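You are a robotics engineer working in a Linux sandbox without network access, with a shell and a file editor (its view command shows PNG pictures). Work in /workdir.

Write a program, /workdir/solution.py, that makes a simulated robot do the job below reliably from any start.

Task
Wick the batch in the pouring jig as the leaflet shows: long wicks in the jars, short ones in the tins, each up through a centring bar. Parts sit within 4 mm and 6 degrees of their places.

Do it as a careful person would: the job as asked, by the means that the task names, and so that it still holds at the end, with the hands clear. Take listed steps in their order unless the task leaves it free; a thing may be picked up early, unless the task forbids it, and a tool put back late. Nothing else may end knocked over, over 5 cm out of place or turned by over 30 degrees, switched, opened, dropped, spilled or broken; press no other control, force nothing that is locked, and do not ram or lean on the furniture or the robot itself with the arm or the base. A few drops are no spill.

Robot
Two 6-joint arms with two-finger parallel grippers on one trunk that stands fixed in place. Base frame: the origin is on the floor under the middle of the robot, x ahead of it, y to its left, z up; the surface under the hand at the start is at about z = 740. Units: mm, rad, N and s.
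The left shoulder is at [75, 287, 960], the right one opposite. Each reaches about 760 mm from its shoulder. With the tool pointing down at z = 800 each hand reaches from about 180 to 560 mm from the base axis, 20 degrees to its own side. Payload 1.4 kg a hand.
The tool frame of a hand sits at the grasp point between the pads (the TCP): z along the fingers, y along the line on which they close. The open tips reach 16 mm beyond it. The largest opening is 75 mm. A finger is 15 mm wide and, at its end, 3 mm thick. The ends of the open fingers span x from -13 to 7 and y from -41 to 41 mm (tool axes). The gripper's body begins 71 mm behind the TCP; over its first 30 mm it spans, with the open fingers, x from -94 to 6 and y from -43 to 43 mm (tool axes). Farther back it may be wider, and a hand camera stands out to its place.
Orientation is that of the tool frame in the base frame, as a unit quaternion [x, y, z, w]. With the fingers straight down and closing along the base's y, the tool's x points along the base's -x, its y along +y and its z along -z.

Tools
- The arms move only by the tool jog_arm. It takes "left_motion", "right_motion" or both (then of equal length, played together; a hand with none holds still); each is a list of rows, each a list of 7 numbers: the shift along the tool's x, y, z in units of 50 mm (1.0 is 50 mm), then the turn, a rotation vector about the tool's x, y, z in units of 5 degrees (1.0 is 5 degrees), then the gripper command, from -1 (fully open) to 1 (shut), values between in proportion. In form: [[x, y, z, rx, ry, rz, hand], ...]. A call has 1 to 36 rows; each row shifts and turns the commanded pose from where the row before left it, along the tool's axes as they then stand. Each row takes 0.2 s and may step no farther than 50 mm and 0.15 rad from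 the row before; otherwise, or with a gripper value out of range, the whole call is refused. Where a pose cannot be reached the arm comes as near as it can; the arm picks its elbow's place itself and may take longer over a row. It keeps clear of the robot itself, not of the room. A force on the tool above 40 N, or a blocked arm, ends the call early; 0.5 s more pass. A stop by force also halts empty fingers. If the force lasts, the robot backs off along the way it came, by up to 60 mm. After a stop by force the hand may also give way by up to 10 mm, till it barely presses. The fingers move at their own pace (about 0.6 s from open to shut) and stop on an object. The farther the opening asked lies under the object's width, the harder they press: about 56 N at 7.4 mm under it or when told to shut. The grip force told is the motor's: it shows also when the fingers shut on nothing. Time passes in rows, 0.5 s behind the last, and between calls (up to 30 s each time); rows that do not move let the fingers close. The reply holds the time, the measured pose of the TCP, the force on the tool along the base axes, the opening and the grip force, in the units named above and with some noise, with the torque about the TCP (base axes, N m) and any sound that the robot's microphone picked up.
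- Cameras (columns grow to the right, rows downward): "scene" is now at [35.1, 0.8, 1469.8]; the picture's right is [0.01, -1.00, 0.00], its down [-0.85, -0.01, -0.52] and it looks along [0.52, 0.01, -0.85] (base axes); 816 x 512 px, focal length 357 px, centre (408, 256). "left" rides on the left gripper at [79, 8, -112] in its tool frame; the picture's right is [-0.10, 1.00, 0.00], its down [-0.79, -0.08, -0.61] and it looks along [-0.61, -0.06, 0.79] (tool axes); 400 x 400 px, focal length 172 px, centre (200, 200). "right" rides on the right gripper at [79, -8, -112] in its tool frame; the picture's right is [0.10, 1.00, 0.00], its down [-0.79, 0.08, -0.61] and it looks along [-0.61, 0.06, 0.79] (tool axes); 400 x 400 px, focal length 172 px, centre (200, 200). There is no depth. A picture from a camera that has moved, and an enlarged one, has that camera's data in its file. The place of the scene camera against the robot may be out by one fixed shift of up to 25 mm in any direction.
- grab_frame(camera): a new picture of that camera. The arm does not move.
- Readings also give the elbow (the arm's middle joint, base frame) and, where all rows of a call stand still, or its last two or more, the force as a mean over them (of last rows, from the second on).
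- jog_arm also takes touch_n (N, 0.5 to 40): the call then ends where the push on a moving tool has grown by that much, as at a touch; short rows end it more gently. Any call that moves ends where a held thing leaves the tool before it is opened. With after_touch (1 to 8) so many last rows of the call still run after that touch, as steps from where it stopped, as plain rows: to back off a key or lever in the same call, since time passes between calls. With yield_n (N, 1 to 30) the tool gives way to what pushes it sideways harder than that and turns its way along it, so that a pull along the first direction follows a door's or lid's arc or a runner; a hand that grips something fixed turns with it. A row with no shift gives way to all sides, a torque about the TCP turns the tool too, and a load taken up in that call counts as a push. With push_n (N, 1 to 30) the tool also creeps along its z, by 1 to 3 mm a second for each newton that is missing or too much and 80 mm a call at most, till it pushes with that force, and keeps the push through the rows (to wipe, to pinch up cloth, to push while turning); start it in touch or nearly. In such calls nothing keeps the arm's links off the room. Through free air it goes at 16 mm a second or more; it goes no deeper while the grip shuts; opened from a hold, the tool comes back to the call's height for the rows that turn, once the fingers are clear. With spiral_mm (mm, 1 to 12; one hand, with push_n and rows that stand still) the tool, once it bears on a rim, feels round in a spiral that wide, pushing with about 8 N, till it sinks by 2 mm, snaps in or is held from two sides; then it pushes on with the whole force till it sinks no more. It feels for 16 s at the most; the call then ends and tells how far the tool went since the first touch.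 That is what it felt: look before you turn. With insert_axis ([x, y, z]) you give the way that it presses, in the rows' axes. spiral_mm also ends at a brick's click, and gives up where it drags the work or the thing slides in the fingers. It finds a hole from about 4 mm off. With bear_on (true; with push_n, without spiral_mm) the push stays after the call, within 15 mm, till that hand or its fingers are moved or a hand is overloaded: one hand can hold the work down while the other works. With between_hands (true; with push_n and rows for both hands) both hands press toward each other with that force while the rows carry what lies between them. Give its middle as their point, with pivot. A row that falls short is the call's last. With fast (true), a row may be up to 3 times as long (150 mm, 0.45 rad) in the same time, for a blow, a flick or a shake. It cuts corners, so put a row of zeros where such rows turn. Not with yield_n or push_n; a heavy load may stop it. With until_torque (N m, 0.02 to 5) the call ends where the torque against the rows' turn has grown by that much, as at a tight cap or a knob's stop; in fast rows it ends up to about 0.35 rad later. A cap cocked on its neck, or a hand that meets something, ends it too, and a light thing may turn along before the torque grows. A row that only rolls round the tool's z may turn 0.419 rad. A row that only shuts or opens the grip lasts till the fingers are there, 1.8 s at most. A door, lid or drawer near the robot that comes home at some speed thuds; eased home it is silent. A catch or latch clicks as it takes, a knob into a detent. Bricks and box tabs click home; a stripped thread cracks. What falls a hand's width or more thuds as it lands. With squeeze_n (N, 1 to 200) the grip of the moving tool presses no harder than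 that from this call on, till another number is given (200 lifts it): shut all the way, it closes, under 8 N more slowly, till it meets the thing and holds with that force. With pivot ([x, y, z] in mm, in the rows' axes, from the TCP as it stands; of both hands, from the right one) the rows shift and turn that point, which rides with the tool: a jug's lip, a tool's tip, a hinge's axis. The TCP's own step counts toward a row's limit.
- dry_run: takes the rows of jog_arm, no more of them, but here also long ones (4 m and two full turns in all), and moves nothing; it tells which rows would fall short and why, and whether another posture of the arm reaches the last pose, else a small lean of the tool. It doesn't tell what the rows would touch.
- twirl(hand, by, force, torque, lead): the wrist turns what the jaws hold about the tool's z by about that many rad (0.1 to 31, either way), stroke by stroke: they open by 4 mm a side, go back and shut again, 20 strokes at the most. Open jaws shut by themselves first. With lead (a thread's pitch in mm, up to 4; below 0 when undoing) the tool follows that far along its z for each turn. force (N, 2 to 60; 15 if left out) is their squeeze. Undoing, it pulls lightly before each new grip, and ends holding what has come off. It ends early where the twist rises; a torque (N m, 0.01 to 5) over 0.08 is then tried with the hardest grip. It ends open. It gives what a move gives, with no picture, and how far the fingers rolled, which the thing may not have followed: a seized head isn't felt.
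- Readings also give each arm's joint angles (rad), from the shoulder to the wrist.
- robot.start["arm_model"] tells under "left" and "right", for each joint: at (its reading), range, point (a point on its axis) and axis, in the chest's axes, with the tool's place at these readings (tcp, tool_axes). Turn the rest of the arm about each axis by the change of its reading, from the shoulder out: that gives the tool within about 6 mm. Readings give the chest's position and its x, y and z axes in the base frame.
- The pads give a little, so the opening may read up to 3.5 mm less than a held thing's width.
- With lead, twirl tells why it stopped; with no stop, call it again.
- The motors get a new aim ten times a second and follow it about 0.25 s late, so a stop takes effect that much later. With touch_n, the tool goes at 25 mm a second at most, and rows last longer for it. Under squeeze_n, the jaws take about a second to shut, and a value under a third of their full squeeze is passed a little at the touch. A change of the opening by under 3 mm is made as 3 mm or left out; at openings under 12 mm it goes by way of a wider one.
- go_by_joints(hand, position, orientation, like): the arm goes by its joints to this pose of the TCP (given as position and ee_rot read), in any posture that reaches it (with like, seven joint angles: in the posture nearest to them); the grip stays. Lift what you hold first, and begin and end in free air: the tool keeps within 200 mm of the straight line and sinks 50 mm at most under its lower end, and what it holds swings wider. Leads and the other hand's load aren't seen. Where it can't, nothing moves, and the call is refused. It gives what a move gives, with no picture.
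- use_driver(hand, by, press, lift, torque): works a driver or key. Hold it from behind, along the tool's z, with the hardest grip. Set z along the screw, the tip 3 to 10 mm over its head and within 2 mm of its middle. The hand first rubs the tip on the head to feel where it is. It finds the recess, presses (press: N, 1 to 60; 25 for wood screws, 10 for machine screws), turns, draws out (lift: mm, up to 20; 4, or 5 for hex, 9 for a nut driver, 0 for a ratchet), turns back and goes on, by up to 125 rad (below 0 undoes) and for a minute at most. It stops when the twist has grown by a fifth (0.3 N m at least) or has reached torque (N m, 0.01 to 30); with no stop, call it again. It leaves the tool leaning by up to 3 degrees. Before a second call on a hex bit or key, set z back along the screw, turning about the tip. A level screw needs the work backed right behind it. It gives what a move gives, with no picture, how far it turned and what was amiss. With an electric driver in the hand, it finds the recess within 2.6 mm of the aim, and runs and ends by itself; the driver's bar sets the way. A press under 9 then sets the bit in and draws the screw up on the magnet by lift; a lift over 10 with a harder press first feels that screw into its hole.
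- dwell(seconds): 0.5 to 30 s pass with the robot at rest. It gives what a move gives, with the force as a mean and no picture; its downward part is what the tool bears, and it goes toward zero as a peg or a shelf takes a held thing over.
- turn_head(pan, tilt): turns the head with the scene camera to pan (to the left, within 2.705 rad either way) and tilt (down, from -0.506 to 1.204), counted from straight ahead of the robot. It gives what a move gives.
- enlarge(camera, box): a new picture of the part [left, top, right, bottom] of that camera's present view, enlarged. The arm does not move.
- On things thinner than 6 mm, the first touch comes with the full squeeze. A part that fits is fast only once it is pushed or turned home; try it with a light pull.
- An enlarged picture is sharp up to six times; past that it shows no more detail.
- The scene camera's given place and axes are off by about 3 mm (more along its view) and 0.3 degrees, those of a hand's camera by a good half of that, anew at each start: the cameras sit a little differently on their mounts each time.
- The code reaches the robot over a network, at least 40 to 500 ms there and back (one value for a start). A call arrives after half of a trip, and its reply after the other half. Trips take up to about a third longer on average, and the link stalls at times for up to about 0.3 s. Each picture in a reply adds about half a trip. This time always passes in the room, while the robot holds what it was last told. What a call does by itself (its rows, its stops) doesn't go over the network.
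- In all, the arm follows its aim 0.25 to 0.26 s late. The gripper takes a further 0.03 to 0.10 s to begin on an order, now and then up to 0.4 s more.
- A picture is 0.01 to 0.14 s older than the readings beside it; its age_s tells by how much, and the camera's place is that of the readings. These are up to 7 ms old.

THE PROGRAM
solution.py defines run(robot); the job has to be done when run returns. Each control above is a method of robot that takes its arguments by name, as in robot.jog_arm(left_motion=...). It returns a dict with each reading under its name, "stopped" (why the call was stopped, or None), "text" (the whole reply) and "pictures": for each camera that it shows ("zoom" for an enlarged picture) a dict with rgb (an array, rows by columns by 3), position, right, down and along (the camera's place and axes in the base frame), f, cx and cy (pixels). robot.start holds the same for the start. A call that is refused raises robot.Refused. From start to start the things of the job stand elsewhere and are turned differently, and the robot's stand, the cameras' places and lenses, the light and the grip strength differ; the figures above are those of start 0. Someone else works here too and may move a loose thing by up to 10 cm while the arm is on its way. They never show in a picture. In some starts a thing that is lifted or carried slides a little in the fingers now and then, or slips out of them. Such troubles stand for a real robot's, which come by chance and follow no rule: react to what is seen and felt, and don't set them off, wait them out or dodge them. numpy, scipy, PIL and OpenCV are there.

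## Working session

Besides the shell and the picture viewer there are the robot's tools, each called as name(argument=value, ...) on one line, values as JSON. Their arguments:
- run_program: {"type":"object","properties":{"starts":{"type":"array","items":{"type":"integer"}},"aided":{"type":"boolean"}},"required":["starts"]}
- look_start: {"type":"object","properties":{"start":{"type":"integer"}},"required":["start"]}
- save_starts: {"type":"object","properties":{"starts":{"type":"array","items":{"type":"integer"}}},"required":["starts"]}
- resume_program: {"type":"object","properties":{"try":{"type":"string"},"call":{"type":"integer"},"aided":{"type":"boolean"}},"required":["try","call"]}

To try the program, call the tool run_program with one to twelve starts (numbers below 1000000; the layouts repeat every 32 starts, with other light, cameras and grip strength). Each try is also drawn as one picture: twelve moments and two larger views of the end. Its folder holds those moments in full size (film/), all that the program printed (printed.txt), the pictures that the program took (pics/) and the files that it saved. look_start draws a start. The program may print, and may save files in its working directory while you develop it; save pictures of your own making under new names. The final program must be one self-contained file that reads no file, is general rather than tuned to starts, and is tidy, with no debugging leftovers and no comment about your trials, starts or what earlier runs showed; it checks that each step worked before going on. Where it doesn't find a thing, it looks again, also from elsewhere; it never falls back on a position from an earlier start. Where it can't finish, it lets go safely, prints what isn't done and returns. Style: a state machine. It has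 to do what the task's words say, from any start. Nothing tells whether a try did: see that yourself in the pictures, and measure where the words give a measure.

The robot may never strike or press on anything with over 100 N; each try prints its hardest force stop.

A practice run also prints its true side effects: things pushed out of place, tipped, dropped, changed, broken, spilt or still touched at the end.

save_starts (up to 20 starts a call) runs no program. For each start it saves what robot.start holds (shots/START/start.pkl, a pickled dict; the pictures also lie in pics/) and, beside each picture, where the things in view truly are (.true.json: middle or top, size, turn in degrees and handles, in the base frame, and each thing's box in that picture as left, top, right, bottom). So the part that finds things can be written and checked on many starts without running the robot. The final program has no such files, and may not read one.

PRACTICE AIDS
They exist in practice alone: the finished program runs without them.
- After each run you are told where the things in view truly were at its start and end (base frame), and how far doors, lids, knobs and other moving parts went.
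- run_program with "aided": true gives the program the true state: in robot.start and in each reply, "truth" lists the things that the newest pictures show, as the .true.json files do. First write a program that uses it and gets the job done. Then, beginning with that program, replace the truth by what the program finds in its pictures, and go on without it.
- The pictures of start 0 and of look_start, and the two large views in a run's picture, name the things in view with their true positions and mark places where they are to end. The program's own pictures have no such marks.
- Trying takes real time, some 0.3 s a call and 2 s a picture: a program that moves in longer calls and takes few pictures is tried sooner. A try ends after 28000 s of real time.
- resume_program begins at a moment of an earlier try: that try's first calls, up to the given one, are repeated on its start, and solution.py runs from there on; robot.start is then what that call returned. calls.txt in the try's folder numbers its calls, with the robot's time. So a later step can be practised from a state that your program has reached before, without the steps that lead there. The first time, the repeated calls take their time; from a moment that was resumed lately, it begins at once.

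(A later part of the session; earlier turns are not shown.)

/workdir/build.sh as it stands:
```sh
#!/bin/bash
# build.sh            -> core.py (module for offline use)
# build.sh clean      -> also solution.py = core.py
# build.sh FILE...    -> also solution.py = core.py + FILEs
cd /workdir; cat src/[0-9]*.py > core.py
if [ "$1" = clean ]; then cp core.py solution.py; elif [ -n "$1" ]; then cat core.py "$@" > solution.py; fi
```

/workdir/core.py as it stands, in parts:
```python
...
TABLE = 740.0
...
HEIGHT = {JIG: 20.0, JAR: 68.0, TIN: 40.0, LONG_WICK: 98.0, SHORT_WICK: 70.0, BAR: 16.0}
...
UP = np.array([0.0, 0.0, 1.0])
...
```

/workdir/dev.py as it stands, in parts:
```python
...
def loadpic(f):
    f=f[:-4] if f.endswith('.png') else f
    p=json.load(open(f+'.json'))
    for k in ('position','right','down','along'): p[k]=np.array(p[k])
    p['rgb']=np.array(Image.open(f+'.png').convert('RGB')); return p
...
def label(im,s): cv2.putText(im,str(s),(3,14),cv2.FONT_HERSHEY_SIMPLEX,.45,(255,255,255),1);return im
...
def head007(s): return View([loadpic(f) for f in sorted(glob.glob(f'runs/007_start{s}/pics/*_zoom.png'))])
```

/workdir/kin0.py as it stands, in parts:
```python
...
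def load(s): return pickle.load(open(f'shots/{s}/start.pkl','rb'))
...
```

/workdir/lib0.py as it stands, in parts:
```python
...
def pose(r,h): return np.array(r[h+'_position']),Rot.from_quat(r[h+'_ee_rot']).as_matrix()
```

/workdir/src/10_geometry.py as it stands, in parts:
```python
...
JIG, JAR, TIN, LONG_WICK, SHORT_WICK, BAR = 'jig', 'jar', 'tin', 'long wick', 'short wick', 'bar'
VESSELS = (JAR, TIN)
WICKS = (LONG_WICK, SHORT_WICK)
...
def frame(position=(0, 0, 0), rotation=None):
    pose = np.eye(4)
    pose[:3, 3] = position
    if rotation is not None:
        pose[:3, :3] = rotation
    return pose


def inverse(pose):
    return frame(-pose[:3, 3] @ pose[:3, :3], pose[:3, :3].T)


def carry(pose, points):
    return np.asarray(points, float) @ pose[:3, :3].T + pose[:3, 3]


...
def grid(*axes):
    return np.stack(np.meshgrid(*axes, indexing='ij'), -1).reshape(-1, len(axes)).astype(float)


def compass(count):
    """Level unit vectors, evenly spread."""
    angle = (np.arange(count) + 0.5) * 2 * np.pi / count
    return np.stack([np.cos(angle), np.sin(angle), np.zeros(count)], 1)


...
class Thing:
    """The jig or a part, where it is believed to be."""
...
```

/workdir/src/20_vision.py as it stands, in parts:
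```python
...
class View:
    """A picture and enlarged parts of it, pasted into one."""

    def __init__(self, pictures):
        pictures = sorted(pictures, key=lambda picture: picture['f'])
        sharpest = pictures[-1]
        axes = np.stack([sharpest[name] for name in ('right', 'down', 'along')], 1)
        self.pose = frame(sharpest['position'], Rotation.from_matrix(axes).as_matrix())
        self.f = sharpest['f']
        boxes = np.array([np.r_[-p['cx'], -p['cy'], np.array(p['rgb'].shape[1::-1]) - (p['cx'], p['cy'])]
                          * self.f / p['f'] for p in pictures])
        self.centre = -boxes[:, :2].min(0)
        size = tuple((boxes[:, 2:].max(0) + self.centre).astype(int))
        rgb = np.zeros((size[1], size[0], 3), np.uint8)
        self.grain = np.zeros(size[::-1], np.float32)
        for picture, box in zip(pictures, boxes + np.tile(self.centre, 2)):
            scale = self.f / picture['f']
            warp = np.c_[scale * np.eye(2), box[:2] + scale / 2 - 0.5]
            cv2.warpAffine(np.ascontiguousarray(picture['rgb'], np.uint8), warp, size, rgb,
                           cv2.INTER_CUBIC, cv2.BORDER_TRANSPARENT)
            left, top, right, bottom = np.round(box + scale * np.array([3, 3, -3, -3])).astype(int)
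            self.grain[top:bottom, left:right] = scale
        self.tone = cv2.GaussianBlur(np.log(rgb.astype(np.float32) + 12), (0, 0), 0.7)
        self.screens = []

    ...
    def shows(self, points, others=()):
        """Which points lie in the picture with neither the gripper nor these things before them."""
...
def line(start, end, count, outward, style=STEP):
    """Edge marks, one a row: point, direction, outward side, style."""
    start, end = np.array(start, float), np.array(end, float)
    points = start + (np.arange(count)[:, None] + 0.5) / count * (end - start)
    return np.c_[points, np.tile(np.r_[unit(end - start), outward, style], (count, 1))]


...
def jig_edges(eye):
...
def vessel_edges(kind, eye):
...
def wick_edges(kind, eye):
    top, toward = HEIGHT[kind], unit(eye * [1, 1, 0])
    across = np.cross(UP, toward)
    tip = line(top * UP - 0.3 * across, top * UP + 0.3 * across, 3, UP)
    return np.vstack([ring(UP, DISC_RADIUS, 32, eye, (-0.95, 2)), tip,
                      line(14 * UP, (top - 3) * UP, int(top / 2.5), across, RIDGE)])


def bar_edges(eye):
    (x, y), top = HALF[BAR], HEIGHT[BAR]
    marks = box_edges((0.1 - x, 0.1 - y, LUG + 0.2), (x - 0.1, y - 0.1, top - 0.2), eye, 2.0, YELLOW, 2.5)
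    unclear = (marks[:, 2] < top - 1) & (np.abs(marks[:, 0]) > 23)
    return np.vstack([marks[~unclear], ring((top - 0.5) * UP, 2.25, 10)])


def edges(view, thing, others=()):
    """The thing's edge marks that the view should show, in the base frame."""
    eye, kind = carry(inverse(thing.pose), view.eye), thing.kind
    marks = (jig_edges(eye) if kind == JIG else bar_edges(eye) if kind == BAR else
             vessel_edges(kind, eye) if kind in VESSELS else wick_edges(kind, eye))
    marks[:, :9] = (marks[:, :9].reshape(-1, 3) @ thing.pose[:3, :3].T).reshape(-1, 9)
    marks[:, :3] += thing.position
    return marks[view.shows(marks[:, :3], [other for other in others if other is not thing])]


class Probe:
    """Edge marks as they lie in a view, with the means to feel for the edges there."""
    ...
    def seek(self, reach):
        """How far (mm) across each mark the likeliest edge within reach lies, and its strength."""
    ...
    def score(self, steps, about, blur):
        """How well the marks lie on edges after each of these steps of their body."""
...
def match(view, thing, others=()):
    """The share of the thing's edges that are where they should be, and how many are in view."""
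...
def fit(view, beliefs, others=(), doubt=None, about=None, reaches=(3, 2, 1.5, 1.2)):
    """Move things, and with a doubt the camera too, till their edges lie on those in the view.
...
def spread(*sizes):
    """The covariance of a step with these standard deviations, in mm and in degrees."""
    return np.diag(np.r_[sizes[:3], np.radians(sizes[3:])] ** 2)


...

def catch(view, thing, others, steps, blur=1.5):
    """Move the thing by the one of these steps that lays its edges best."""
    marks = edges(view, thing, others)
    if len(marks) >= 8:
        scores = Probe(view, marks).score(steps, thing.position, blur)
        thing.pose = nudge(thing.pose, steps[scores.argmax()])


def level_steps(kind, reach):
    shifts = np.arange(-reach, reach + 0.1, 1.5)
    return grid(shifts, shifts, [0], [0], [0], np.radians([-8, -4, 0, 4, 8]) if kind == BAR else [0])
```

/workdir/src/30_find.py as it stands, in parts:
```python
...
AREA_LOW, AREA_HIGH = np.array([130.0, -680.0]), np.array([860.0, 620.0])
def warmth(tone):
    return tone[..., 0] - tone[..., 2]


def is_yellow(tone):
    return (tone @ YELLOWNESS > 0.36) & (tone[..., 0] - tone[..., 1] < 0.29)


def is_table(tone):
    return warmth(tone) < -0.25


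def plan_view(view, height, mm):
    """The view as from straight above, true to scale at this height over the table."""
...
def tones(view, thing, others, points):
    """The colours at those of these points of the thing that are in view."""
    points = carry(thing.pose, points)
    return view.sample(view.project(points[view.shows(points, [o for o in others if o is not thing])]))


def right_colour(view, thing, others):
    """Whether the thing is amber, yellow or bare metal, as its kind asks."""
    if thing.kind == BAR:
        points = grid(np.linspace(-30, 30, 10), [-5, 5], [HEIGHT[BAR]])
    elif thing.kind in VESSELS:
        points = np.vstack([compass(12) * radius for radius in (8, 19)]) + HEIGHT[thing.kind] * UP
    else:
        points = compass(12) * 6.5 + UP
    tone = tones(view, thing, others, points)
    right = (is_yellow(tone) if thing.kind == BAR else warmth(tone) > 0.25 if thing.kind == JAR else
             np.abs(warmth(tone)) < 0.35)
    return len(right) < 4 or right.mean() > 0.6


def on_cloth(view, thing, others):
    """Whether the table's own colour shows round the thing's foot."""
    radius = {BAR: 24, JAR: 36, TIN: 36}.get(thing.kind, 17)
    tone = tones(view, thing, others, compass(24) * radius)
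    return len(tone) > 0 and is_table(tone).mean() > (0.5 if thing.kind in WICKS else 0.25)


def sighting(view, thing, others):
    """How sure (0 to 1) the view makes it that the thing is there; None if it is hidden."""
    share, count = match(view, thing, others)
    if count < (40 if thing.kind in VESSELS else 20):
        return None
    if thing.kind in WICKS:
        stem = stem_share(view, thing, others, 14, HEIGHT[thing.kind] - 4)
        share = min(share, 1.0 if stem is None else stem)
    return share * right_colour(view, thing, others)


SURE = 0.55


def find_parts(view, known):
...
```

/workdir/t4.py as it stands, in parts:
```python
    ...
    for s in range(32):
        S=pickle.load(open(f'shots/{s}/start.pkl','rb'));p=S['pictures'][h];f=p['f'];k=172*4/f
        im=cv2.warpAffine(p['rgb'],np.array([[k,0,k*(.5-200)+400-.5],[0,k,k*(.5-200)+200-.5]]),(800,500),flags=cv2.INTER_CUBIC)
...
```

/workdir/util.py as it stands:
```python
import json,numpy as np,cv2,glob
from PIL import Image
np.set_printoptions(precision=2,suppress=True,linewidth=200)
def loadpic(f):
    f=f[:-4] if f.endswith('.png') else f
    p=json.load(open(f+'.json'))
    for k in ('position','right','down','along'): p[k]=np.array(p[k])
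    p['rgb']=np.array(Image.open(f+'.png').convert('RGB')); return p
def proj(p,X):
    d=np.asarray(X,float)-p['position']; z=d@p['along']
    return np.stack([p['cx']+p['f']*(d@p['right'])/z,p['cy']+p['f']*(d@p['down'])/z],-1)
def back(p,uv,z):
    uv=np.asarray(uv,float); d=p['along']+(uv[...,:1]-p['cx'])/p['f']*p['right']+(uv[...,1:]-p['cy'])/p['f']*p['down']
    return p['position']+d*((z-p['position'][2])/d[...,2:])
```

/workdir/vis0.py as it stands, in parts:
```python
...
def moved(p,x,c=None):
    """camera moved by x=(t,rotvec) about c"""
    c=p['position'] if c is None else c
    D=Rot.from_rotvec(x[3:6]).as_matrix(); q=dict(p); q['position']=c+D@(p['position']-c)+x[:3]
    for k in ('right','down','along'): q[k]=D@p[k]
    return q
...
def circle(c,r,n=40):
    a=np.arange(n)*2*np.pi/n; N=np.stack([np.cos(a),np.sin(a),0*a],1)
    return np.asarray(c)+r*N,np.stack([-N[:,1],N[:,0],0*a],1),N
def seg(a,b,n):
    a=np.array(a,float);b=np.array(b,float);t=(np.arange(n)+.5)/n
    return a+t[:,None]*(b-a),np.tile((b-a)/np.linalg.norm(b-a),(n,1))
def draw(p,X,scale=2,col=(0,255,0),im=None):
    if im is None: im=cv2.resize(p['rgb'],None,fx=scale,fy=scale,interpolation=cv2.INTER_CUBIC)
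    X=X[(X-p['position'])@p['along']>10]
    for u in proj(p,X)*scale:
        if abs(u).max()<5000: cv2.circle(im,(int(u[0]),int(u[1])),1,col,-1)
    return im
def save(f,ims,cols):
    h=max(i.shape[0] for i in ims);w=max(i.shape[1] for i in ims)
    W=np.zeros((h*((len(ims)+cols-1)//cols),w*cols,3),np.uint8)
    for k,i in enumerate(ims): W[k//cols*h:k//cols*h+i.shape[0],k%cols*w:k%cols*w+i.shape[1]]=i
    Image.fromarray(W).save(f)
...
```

View /workdir/v/m.png

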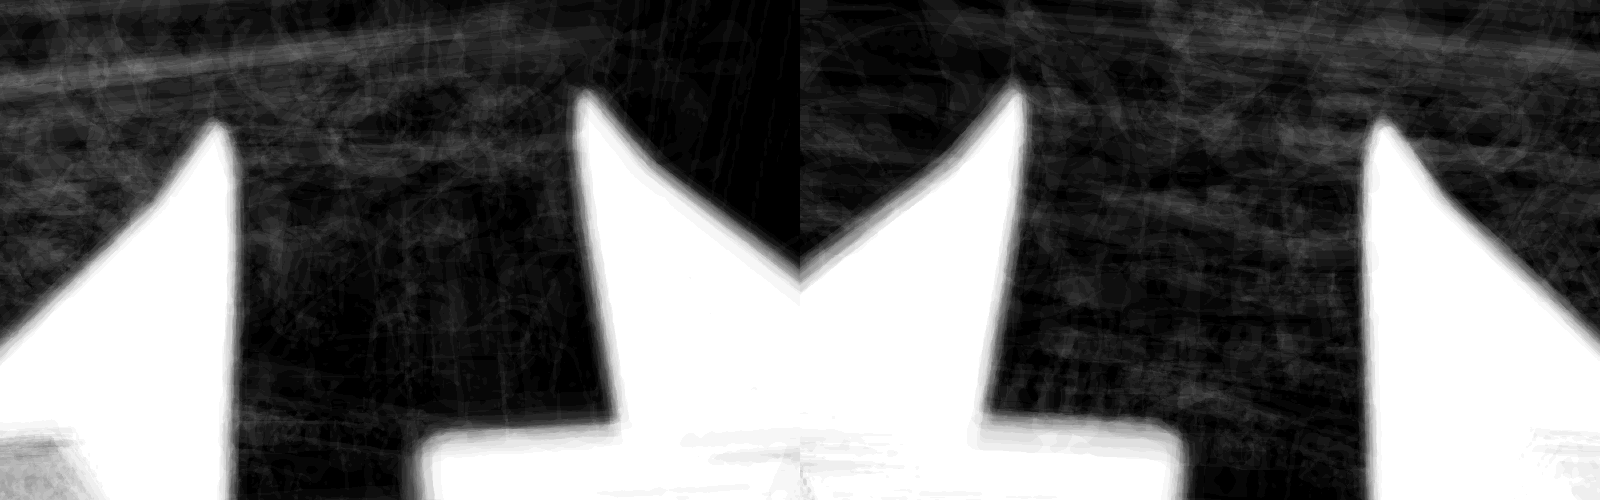

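```bash
cd /workdir && python3 - <<'E'
s=open('src/20_vision.py').read()
s=s.replace('''def edges(view, thing, others=()):
    """The thing's edge marks that the view should show, in the base frame."""
    eye, kind = carry(inverse(thing.pose), view.eye), thing.kind
    marks = (jig_edges(eye) if kind == JIG else bar_edges(eye) if kind == BAR else
             vessel_edges(kind, eye) if kind in VESSELS else wick_edges(kind, eye))
''','''def finger_edges():
    """The outline of the open fingers, in the tool frame."""
    outer = np.array([[8, 39.9, 5], [8, 43.2, -14], [8, 44.2, -18], [8, 50.7, -33]])
    inner = np.array([[-5, 37.5, 13], [-10, 37.5, 7.5], [-11, 37.5, 6], [-20, 37.5, -5]])
    return np.vstack([line(*(path[k:k + 2] * [1, side, 1]), 10, (0, out * side, 0))
                      for side in (-1, 1) for path, out in ((outer, 1), (inner, -1)) for k in (0, 2)])


def edges(view, thing, others=()):
    """The thing's edge marks that the view should show, in the base frame."""
    eye, kind = carry(inverse(thing.pose), view.eye), thing.kind
    marks = (jig_edges(eye) if kind == JIG else bar_edges(eye) if kind == BAR else
             vessel_edges(kind, eye) if kind in VESSELS else wick_edges(kind, eye) if kind in WICKS else
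             finger_edges())
''')
open('src/20_vision.py','w').write(s)
s=open('src/10_geometry.py').read()
s=s.replace("VESSELS = (JAR, TIN)","FINGERS = 'fingers'\nVESSELS = (JAR, TIN)")
open('src/10_geometry.py','w').write(s)
E
./build.sh; cat > t5.py <<'E'
from dev import *
ims=[]
for h,sd in (('left',1),('right',-1)):
    A=[];O=[]
    for s in range(32):
        S=pickle.load(open(f'shots/{s}/start.pkl','rb'));v=View([S['pictures'][h]])
        v.pose=frame([78.8,7.8*sd,-112.9],Rotation.from_euler('ZYX',[90+5.55*sd,0,-37.72],degrees=True).as_matrix())
        f=Thing(FINGERS,frame());r=np.arange(-4,4.1,1);catch(v,f,[],grid(r,r,r,[0],[0],[0]),1)
        fit(v,{f:spread(5,5,5,0,0,0)},reaches=(2,1.5,1.2));A.append(np.r_[f.position,match(v,f)[0]]);O.append(Probe(v,edges(v,f)).seek(1.5)[0])
    A=np.array(A);print(h,A.mean(0),A.std(0),(A[:,:3]@v.pose[:3,:3]).std(0),A[:,3].min());print(np.median(O,0).reshape(8,10)[:,[0,3,6,9]])
    print(A[:3])
E
python3 t5.py
```

```text
left [-0.18  0.23  0.59  0.99] [1.31 1.26 1.84 0.01] [1.24 1.21 1.92] 0.9375
[[-0.19 -0.11 -0.09 -0.15]
 [ 0.03 -0.01 -0.05 -0.1 ]
 [-0.06 -0.04 -0.09 -0.13]
 [-0.08 -0.09 -0.05 -0.13]
 [-0.03  0.01  0.04  0.08]
 [ 0.16  0.12  0.08  0.03]
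 [-0.05  0.08  0.04 -0.  ]
 [ 0.04  0.1   0.14  0.  ]]
[[ 1.25  2.27 -0.47  0.99]
 [-1.24 -0.14  0.48  0.99]
 [-3.12  0.81  3.91  1.  ]]
right [ 0.08 -0.16  1.03  0.99] [1.67 1.07 2.23 0.01] [1.01 1.19 2.55] 0.9625
[[-0.05 -0.   -0.01  0.04]
 [ 0.12  0.09  0.09  0.04]
 [-0.04  0.03  0.04 -0.06]
 [ 0.05  0.11  0.12  0.02]
 [-0.08 -0.12 -0.11 -0.11]
 [ 0.05  0.   -0.06 -0.08]
 [-0.12 -0.03 -0.06 -0.1 ]
 [-0.04 -0.03 -0.   -0.13]]
[[-1.65 -0.52 -0.32  0.99]
 [-2.45  0.43  0.67  1.  ]
 [ 3.43 -0.22 -1.35  1.  ]]
```

```bash
cd /workdir && df -h . | tail -1; du -sh runs; python3 - <<'E'
from vis0 import *
C=pickle.load(open('scal.pkl','rb'))
ims=[]
p=moved(loadpic('runs/007_start0/pics/004_scene'),C[0])
def box(x,y,z,zb): return np.vstack([seg((x,-y,z),(x,y,z),80)[0],seg((x,y,z),(0,y,z),20)[0],seg((x,-y,z),(0,-y,z),20)[0],seg((x,-y,zb),(x,y,zb),40)[0]])
ims.append(draw(p,box(160,400,850,800),2))
for s,k in ((0,5),(0,12),(2,12)):
    J,L=pickle.load(open(f'v/fit{s}.pkl','rb'));l=L[min(k,len(L)-1)]
    l=[l for l in L if abs(abs(np.degrees(np.arctan2(-l['R'][1,0],-l['R'][0,0])))-80)<3][0 if k==5 else -1]
    q=moved(l['pic'],l['x']);q['rgb']=(255*(q['rgb']/255)**.55).astype(np.uint8);ims.append(draw(q,box(160,400,850,800),2))
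W=np.zeros((1024+800,2400,3),np.uint8);W[:1024,:1632]=ims[0]
for i in range(3): W[1024:,800*i:800*i+800]=ims[1+i]
Image.fromarray(W[400:]).resize((1800,1068)).save('v/m.png')
E
```

```text
/dev/vda        252G  1.9G   80G   3% /
283M	runs
```

View /workdir/v/m.png

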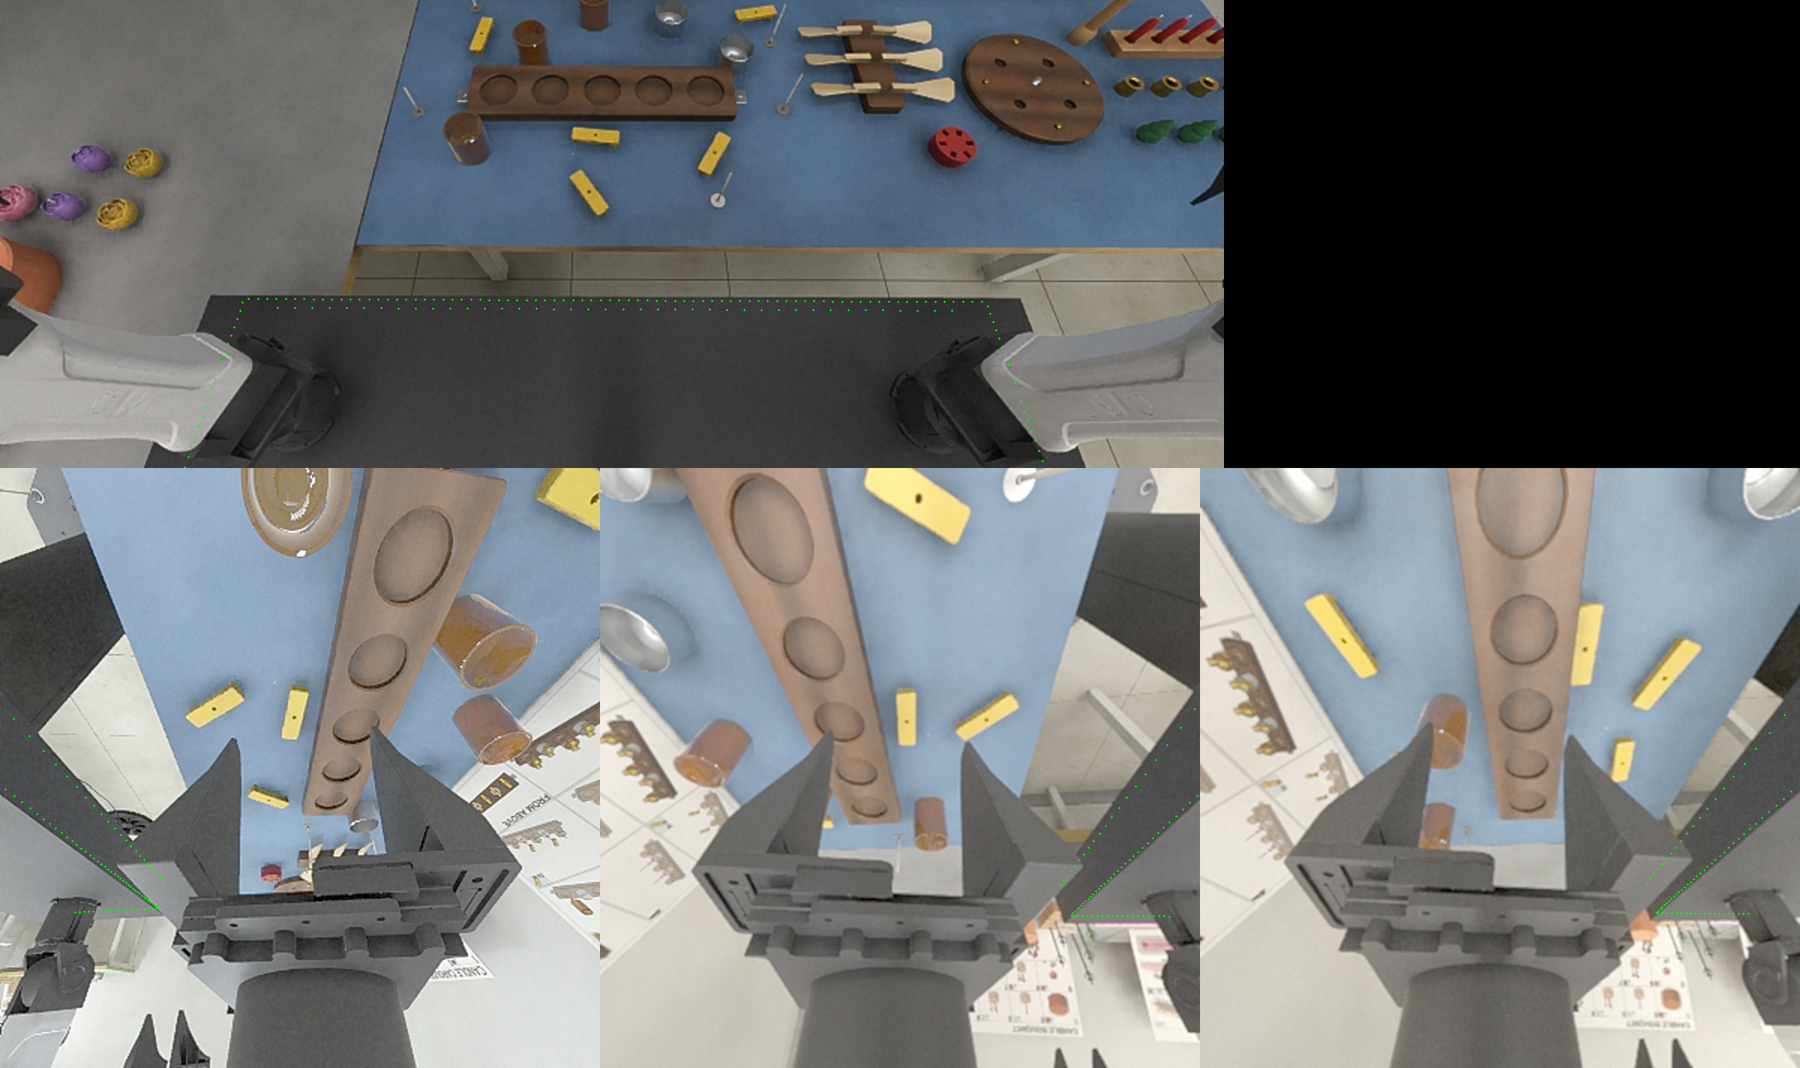

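```bash
cd /workdir && python3 - <<'E'
s=open('src/20_vision.py').read()
s=s.replace("[[8, 39.9, 5], [8, 43.2, -14], [8, 44.2, -18], [8, 50.7, -33]]","[[8, 39.8, 5.8], [8, 43.2, -13.2], [8, 44.2, -17.2], [8, 50.7, -32.2]]")
s=s.replace("[[-5, 37.5, 13], [-10, 37.5, 7.5], [-11, 37.5, 6], [-20, 37.5, -5]]","[[-5, 37.5, 13.8], [-10, 37.5, 8.3], [-11, 37.5, 6.8], [-20, 37.5, -4.2]]")
a=s.index("def catch(");b=s.index("def level_steps")
s=s[:b]+'''def hunt(view, marks, about, covariance, count):
    """The step of the marks' body, from among those the covariance allows, that lays them best."""
    probe, random = Probe(view, marks), np.random.default_rng(0)
    sway, best = probe.sway(about), np.zeros(6)
    while True:
        width = np.sqrt(np.mean(((sway @ covariance) * sway).sum(1)))
        steps = best + random.multivariate_normal(np.zeros(6), covariance, count, check_valid='ignore')
        steps[0] = best
        leaders = steps[np.argsort(-probe.score(steps, about, np.clip(width / 3, 0.5, 5)))[:count // 50]]
        best, covariance = leaders[0], 0.15 * covariance + 0.15 * np.cov(leaders.T)
        if width < 2:
            return best


'''+s[b:]
open('src/20_vision.py','w').write(s)
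s=open('src/30_find.py').read()
a=s.index("def right_colour");b=s.index("def on_cloth")
s=s[:a]+'''def face_tones(view, thing, others):
    """The colours of a bar's top, a vessel's mouth or a wick's foot."""
    if thing.kind == BAR:
        points = grid(np.linspace(-30, 30, 10), [-5, 5], [HEIGHT[BAR]])
    elif thing.kind in VESSELS:
        points = np.vstack([compass(12) * radius for radius in (8, 19)]) + HEIGHT[thing.kind] * UP
    else:
        points = compass(12) * 6.5 + UP
    return tones(view, thing, others, points)


def right_colour(view, thing, others):
    """Whether the thing is amber, yellow or bare metal, as its kind asks."""
    tone = face_tones(view, thing, others)
    right = (is_yellow(tone) if thing.kind == BAR else warmth(tone) > 0.25 if thing.kind == JAR else
             np.abs(warmth(tone)) < 0.35)
    return len(right) < 4 or right.mean() > 0.6


def gone(view, thing, others):
    """Whether bare table shows where the thing should be."""
    tone = face_tones(view, thing, others)
    return len(tone) >= 8 and is_table(tone).mean() > 0.6


'''+s[b:]
s=s.replace("""    return share * right_colour(view, thing, others)


SURE = 0.55
""","""    return share * right_colour(view, thing, others)


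def sighted(view, thing, others):
    return (sighting(view, thing, others) or 0.0) > (0.7 if thing.kind in WICKS else 0.55)
""").replace("""for other in others) \\
                    and (sighting(view, thing, others) or 0.0) > SURE:""","for other in others) and sighted(view, thing, others):")
s+='''def surroundings(view, things):
    """Points on what else stands about, such as leaflets and other kits, and the free table."""
    mm = 4.0
    flat = plan_view(view, 0, mm)
    cells = np.insert(AREA_LOW + mm * grid(*map(np.arange, flat.shape[:2])), 2, TABLE, axis=1)
    shown = view.shows(cells, things).reshape(flat.shape[:2])
    table = is_table(flat) & shown
    unexplained = cv2.erode(shown.astype(np.uint8), np.ones((5, 5))) > 0
    colourful = unexplained & ~table & (flat.max(2) - flat.min(2) > 0.24) & (flat.max(2) > 4.2)
    colourful = cv2.morphologyEx(colourful.astype(np.uint8), cv2.MORPH_OPEN, np.ones((3, 3))) > 0
    pale = (flat.min(2) > np.median(flat[table][:, 2]) + 0.1) & unexplained
    pale = cv2.morphologyEx(cv2.dilate(pale.astype(np.uint8), np.ones((3, 3))), cv2.MORPH_OPEN, np.ones((9, 9))) > 0
    upright = np.maximum.accumulate(pale & (np.cumsum(table, 0) > 40), 0)
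    behind = np.cumsum(upright, 0) * mm
    height = np.where(upright, np.minimum(behind * 1.9, 280), 45.0 * colourful).ravel()
    sparse = (grid(*map(np.arange, flat.shape[:2])) % 2 == 0).all(1)
    points = (cells + height[:, None] * UP)[sparse & (height > 0)]
    return np.vstack([points, (points - 22 * UP)[points[:, 2] == TABLE + 45]]), table | ~shown & unexplained


'''
open('src/30_find.py','w').write(s)
E
./build.sh; cat > t6.py <<'E'
from dev import *
ims=[]
for s in map(int,sys.argv[1:]):
    v=head007(s);v.pose,jig,F=pickle.load(open(f'v/head{s}.pkl','rb'))
    P,free=surroundings(v,F+[jig]);im=np.clip(np.exp(plan_view(v,0,2))-12,0,255).astype(np.uint8).copy()
    for p in P: cv2.circle(im,tuple(((p[:2]-AREA_LOW)/2).astype(int)[::-1].tolist()),1,(255,0,0) if p[2]==785 else (0,int(p[2]-740),0),-1)
    ims.append(label(im[::-1,::-1].copy(),s))
save('v/m.png',ims,3)
E
python3 t6.py 0 1 2 3 4 5 6 7 8 9 10 11
```

```text
(no output)
```

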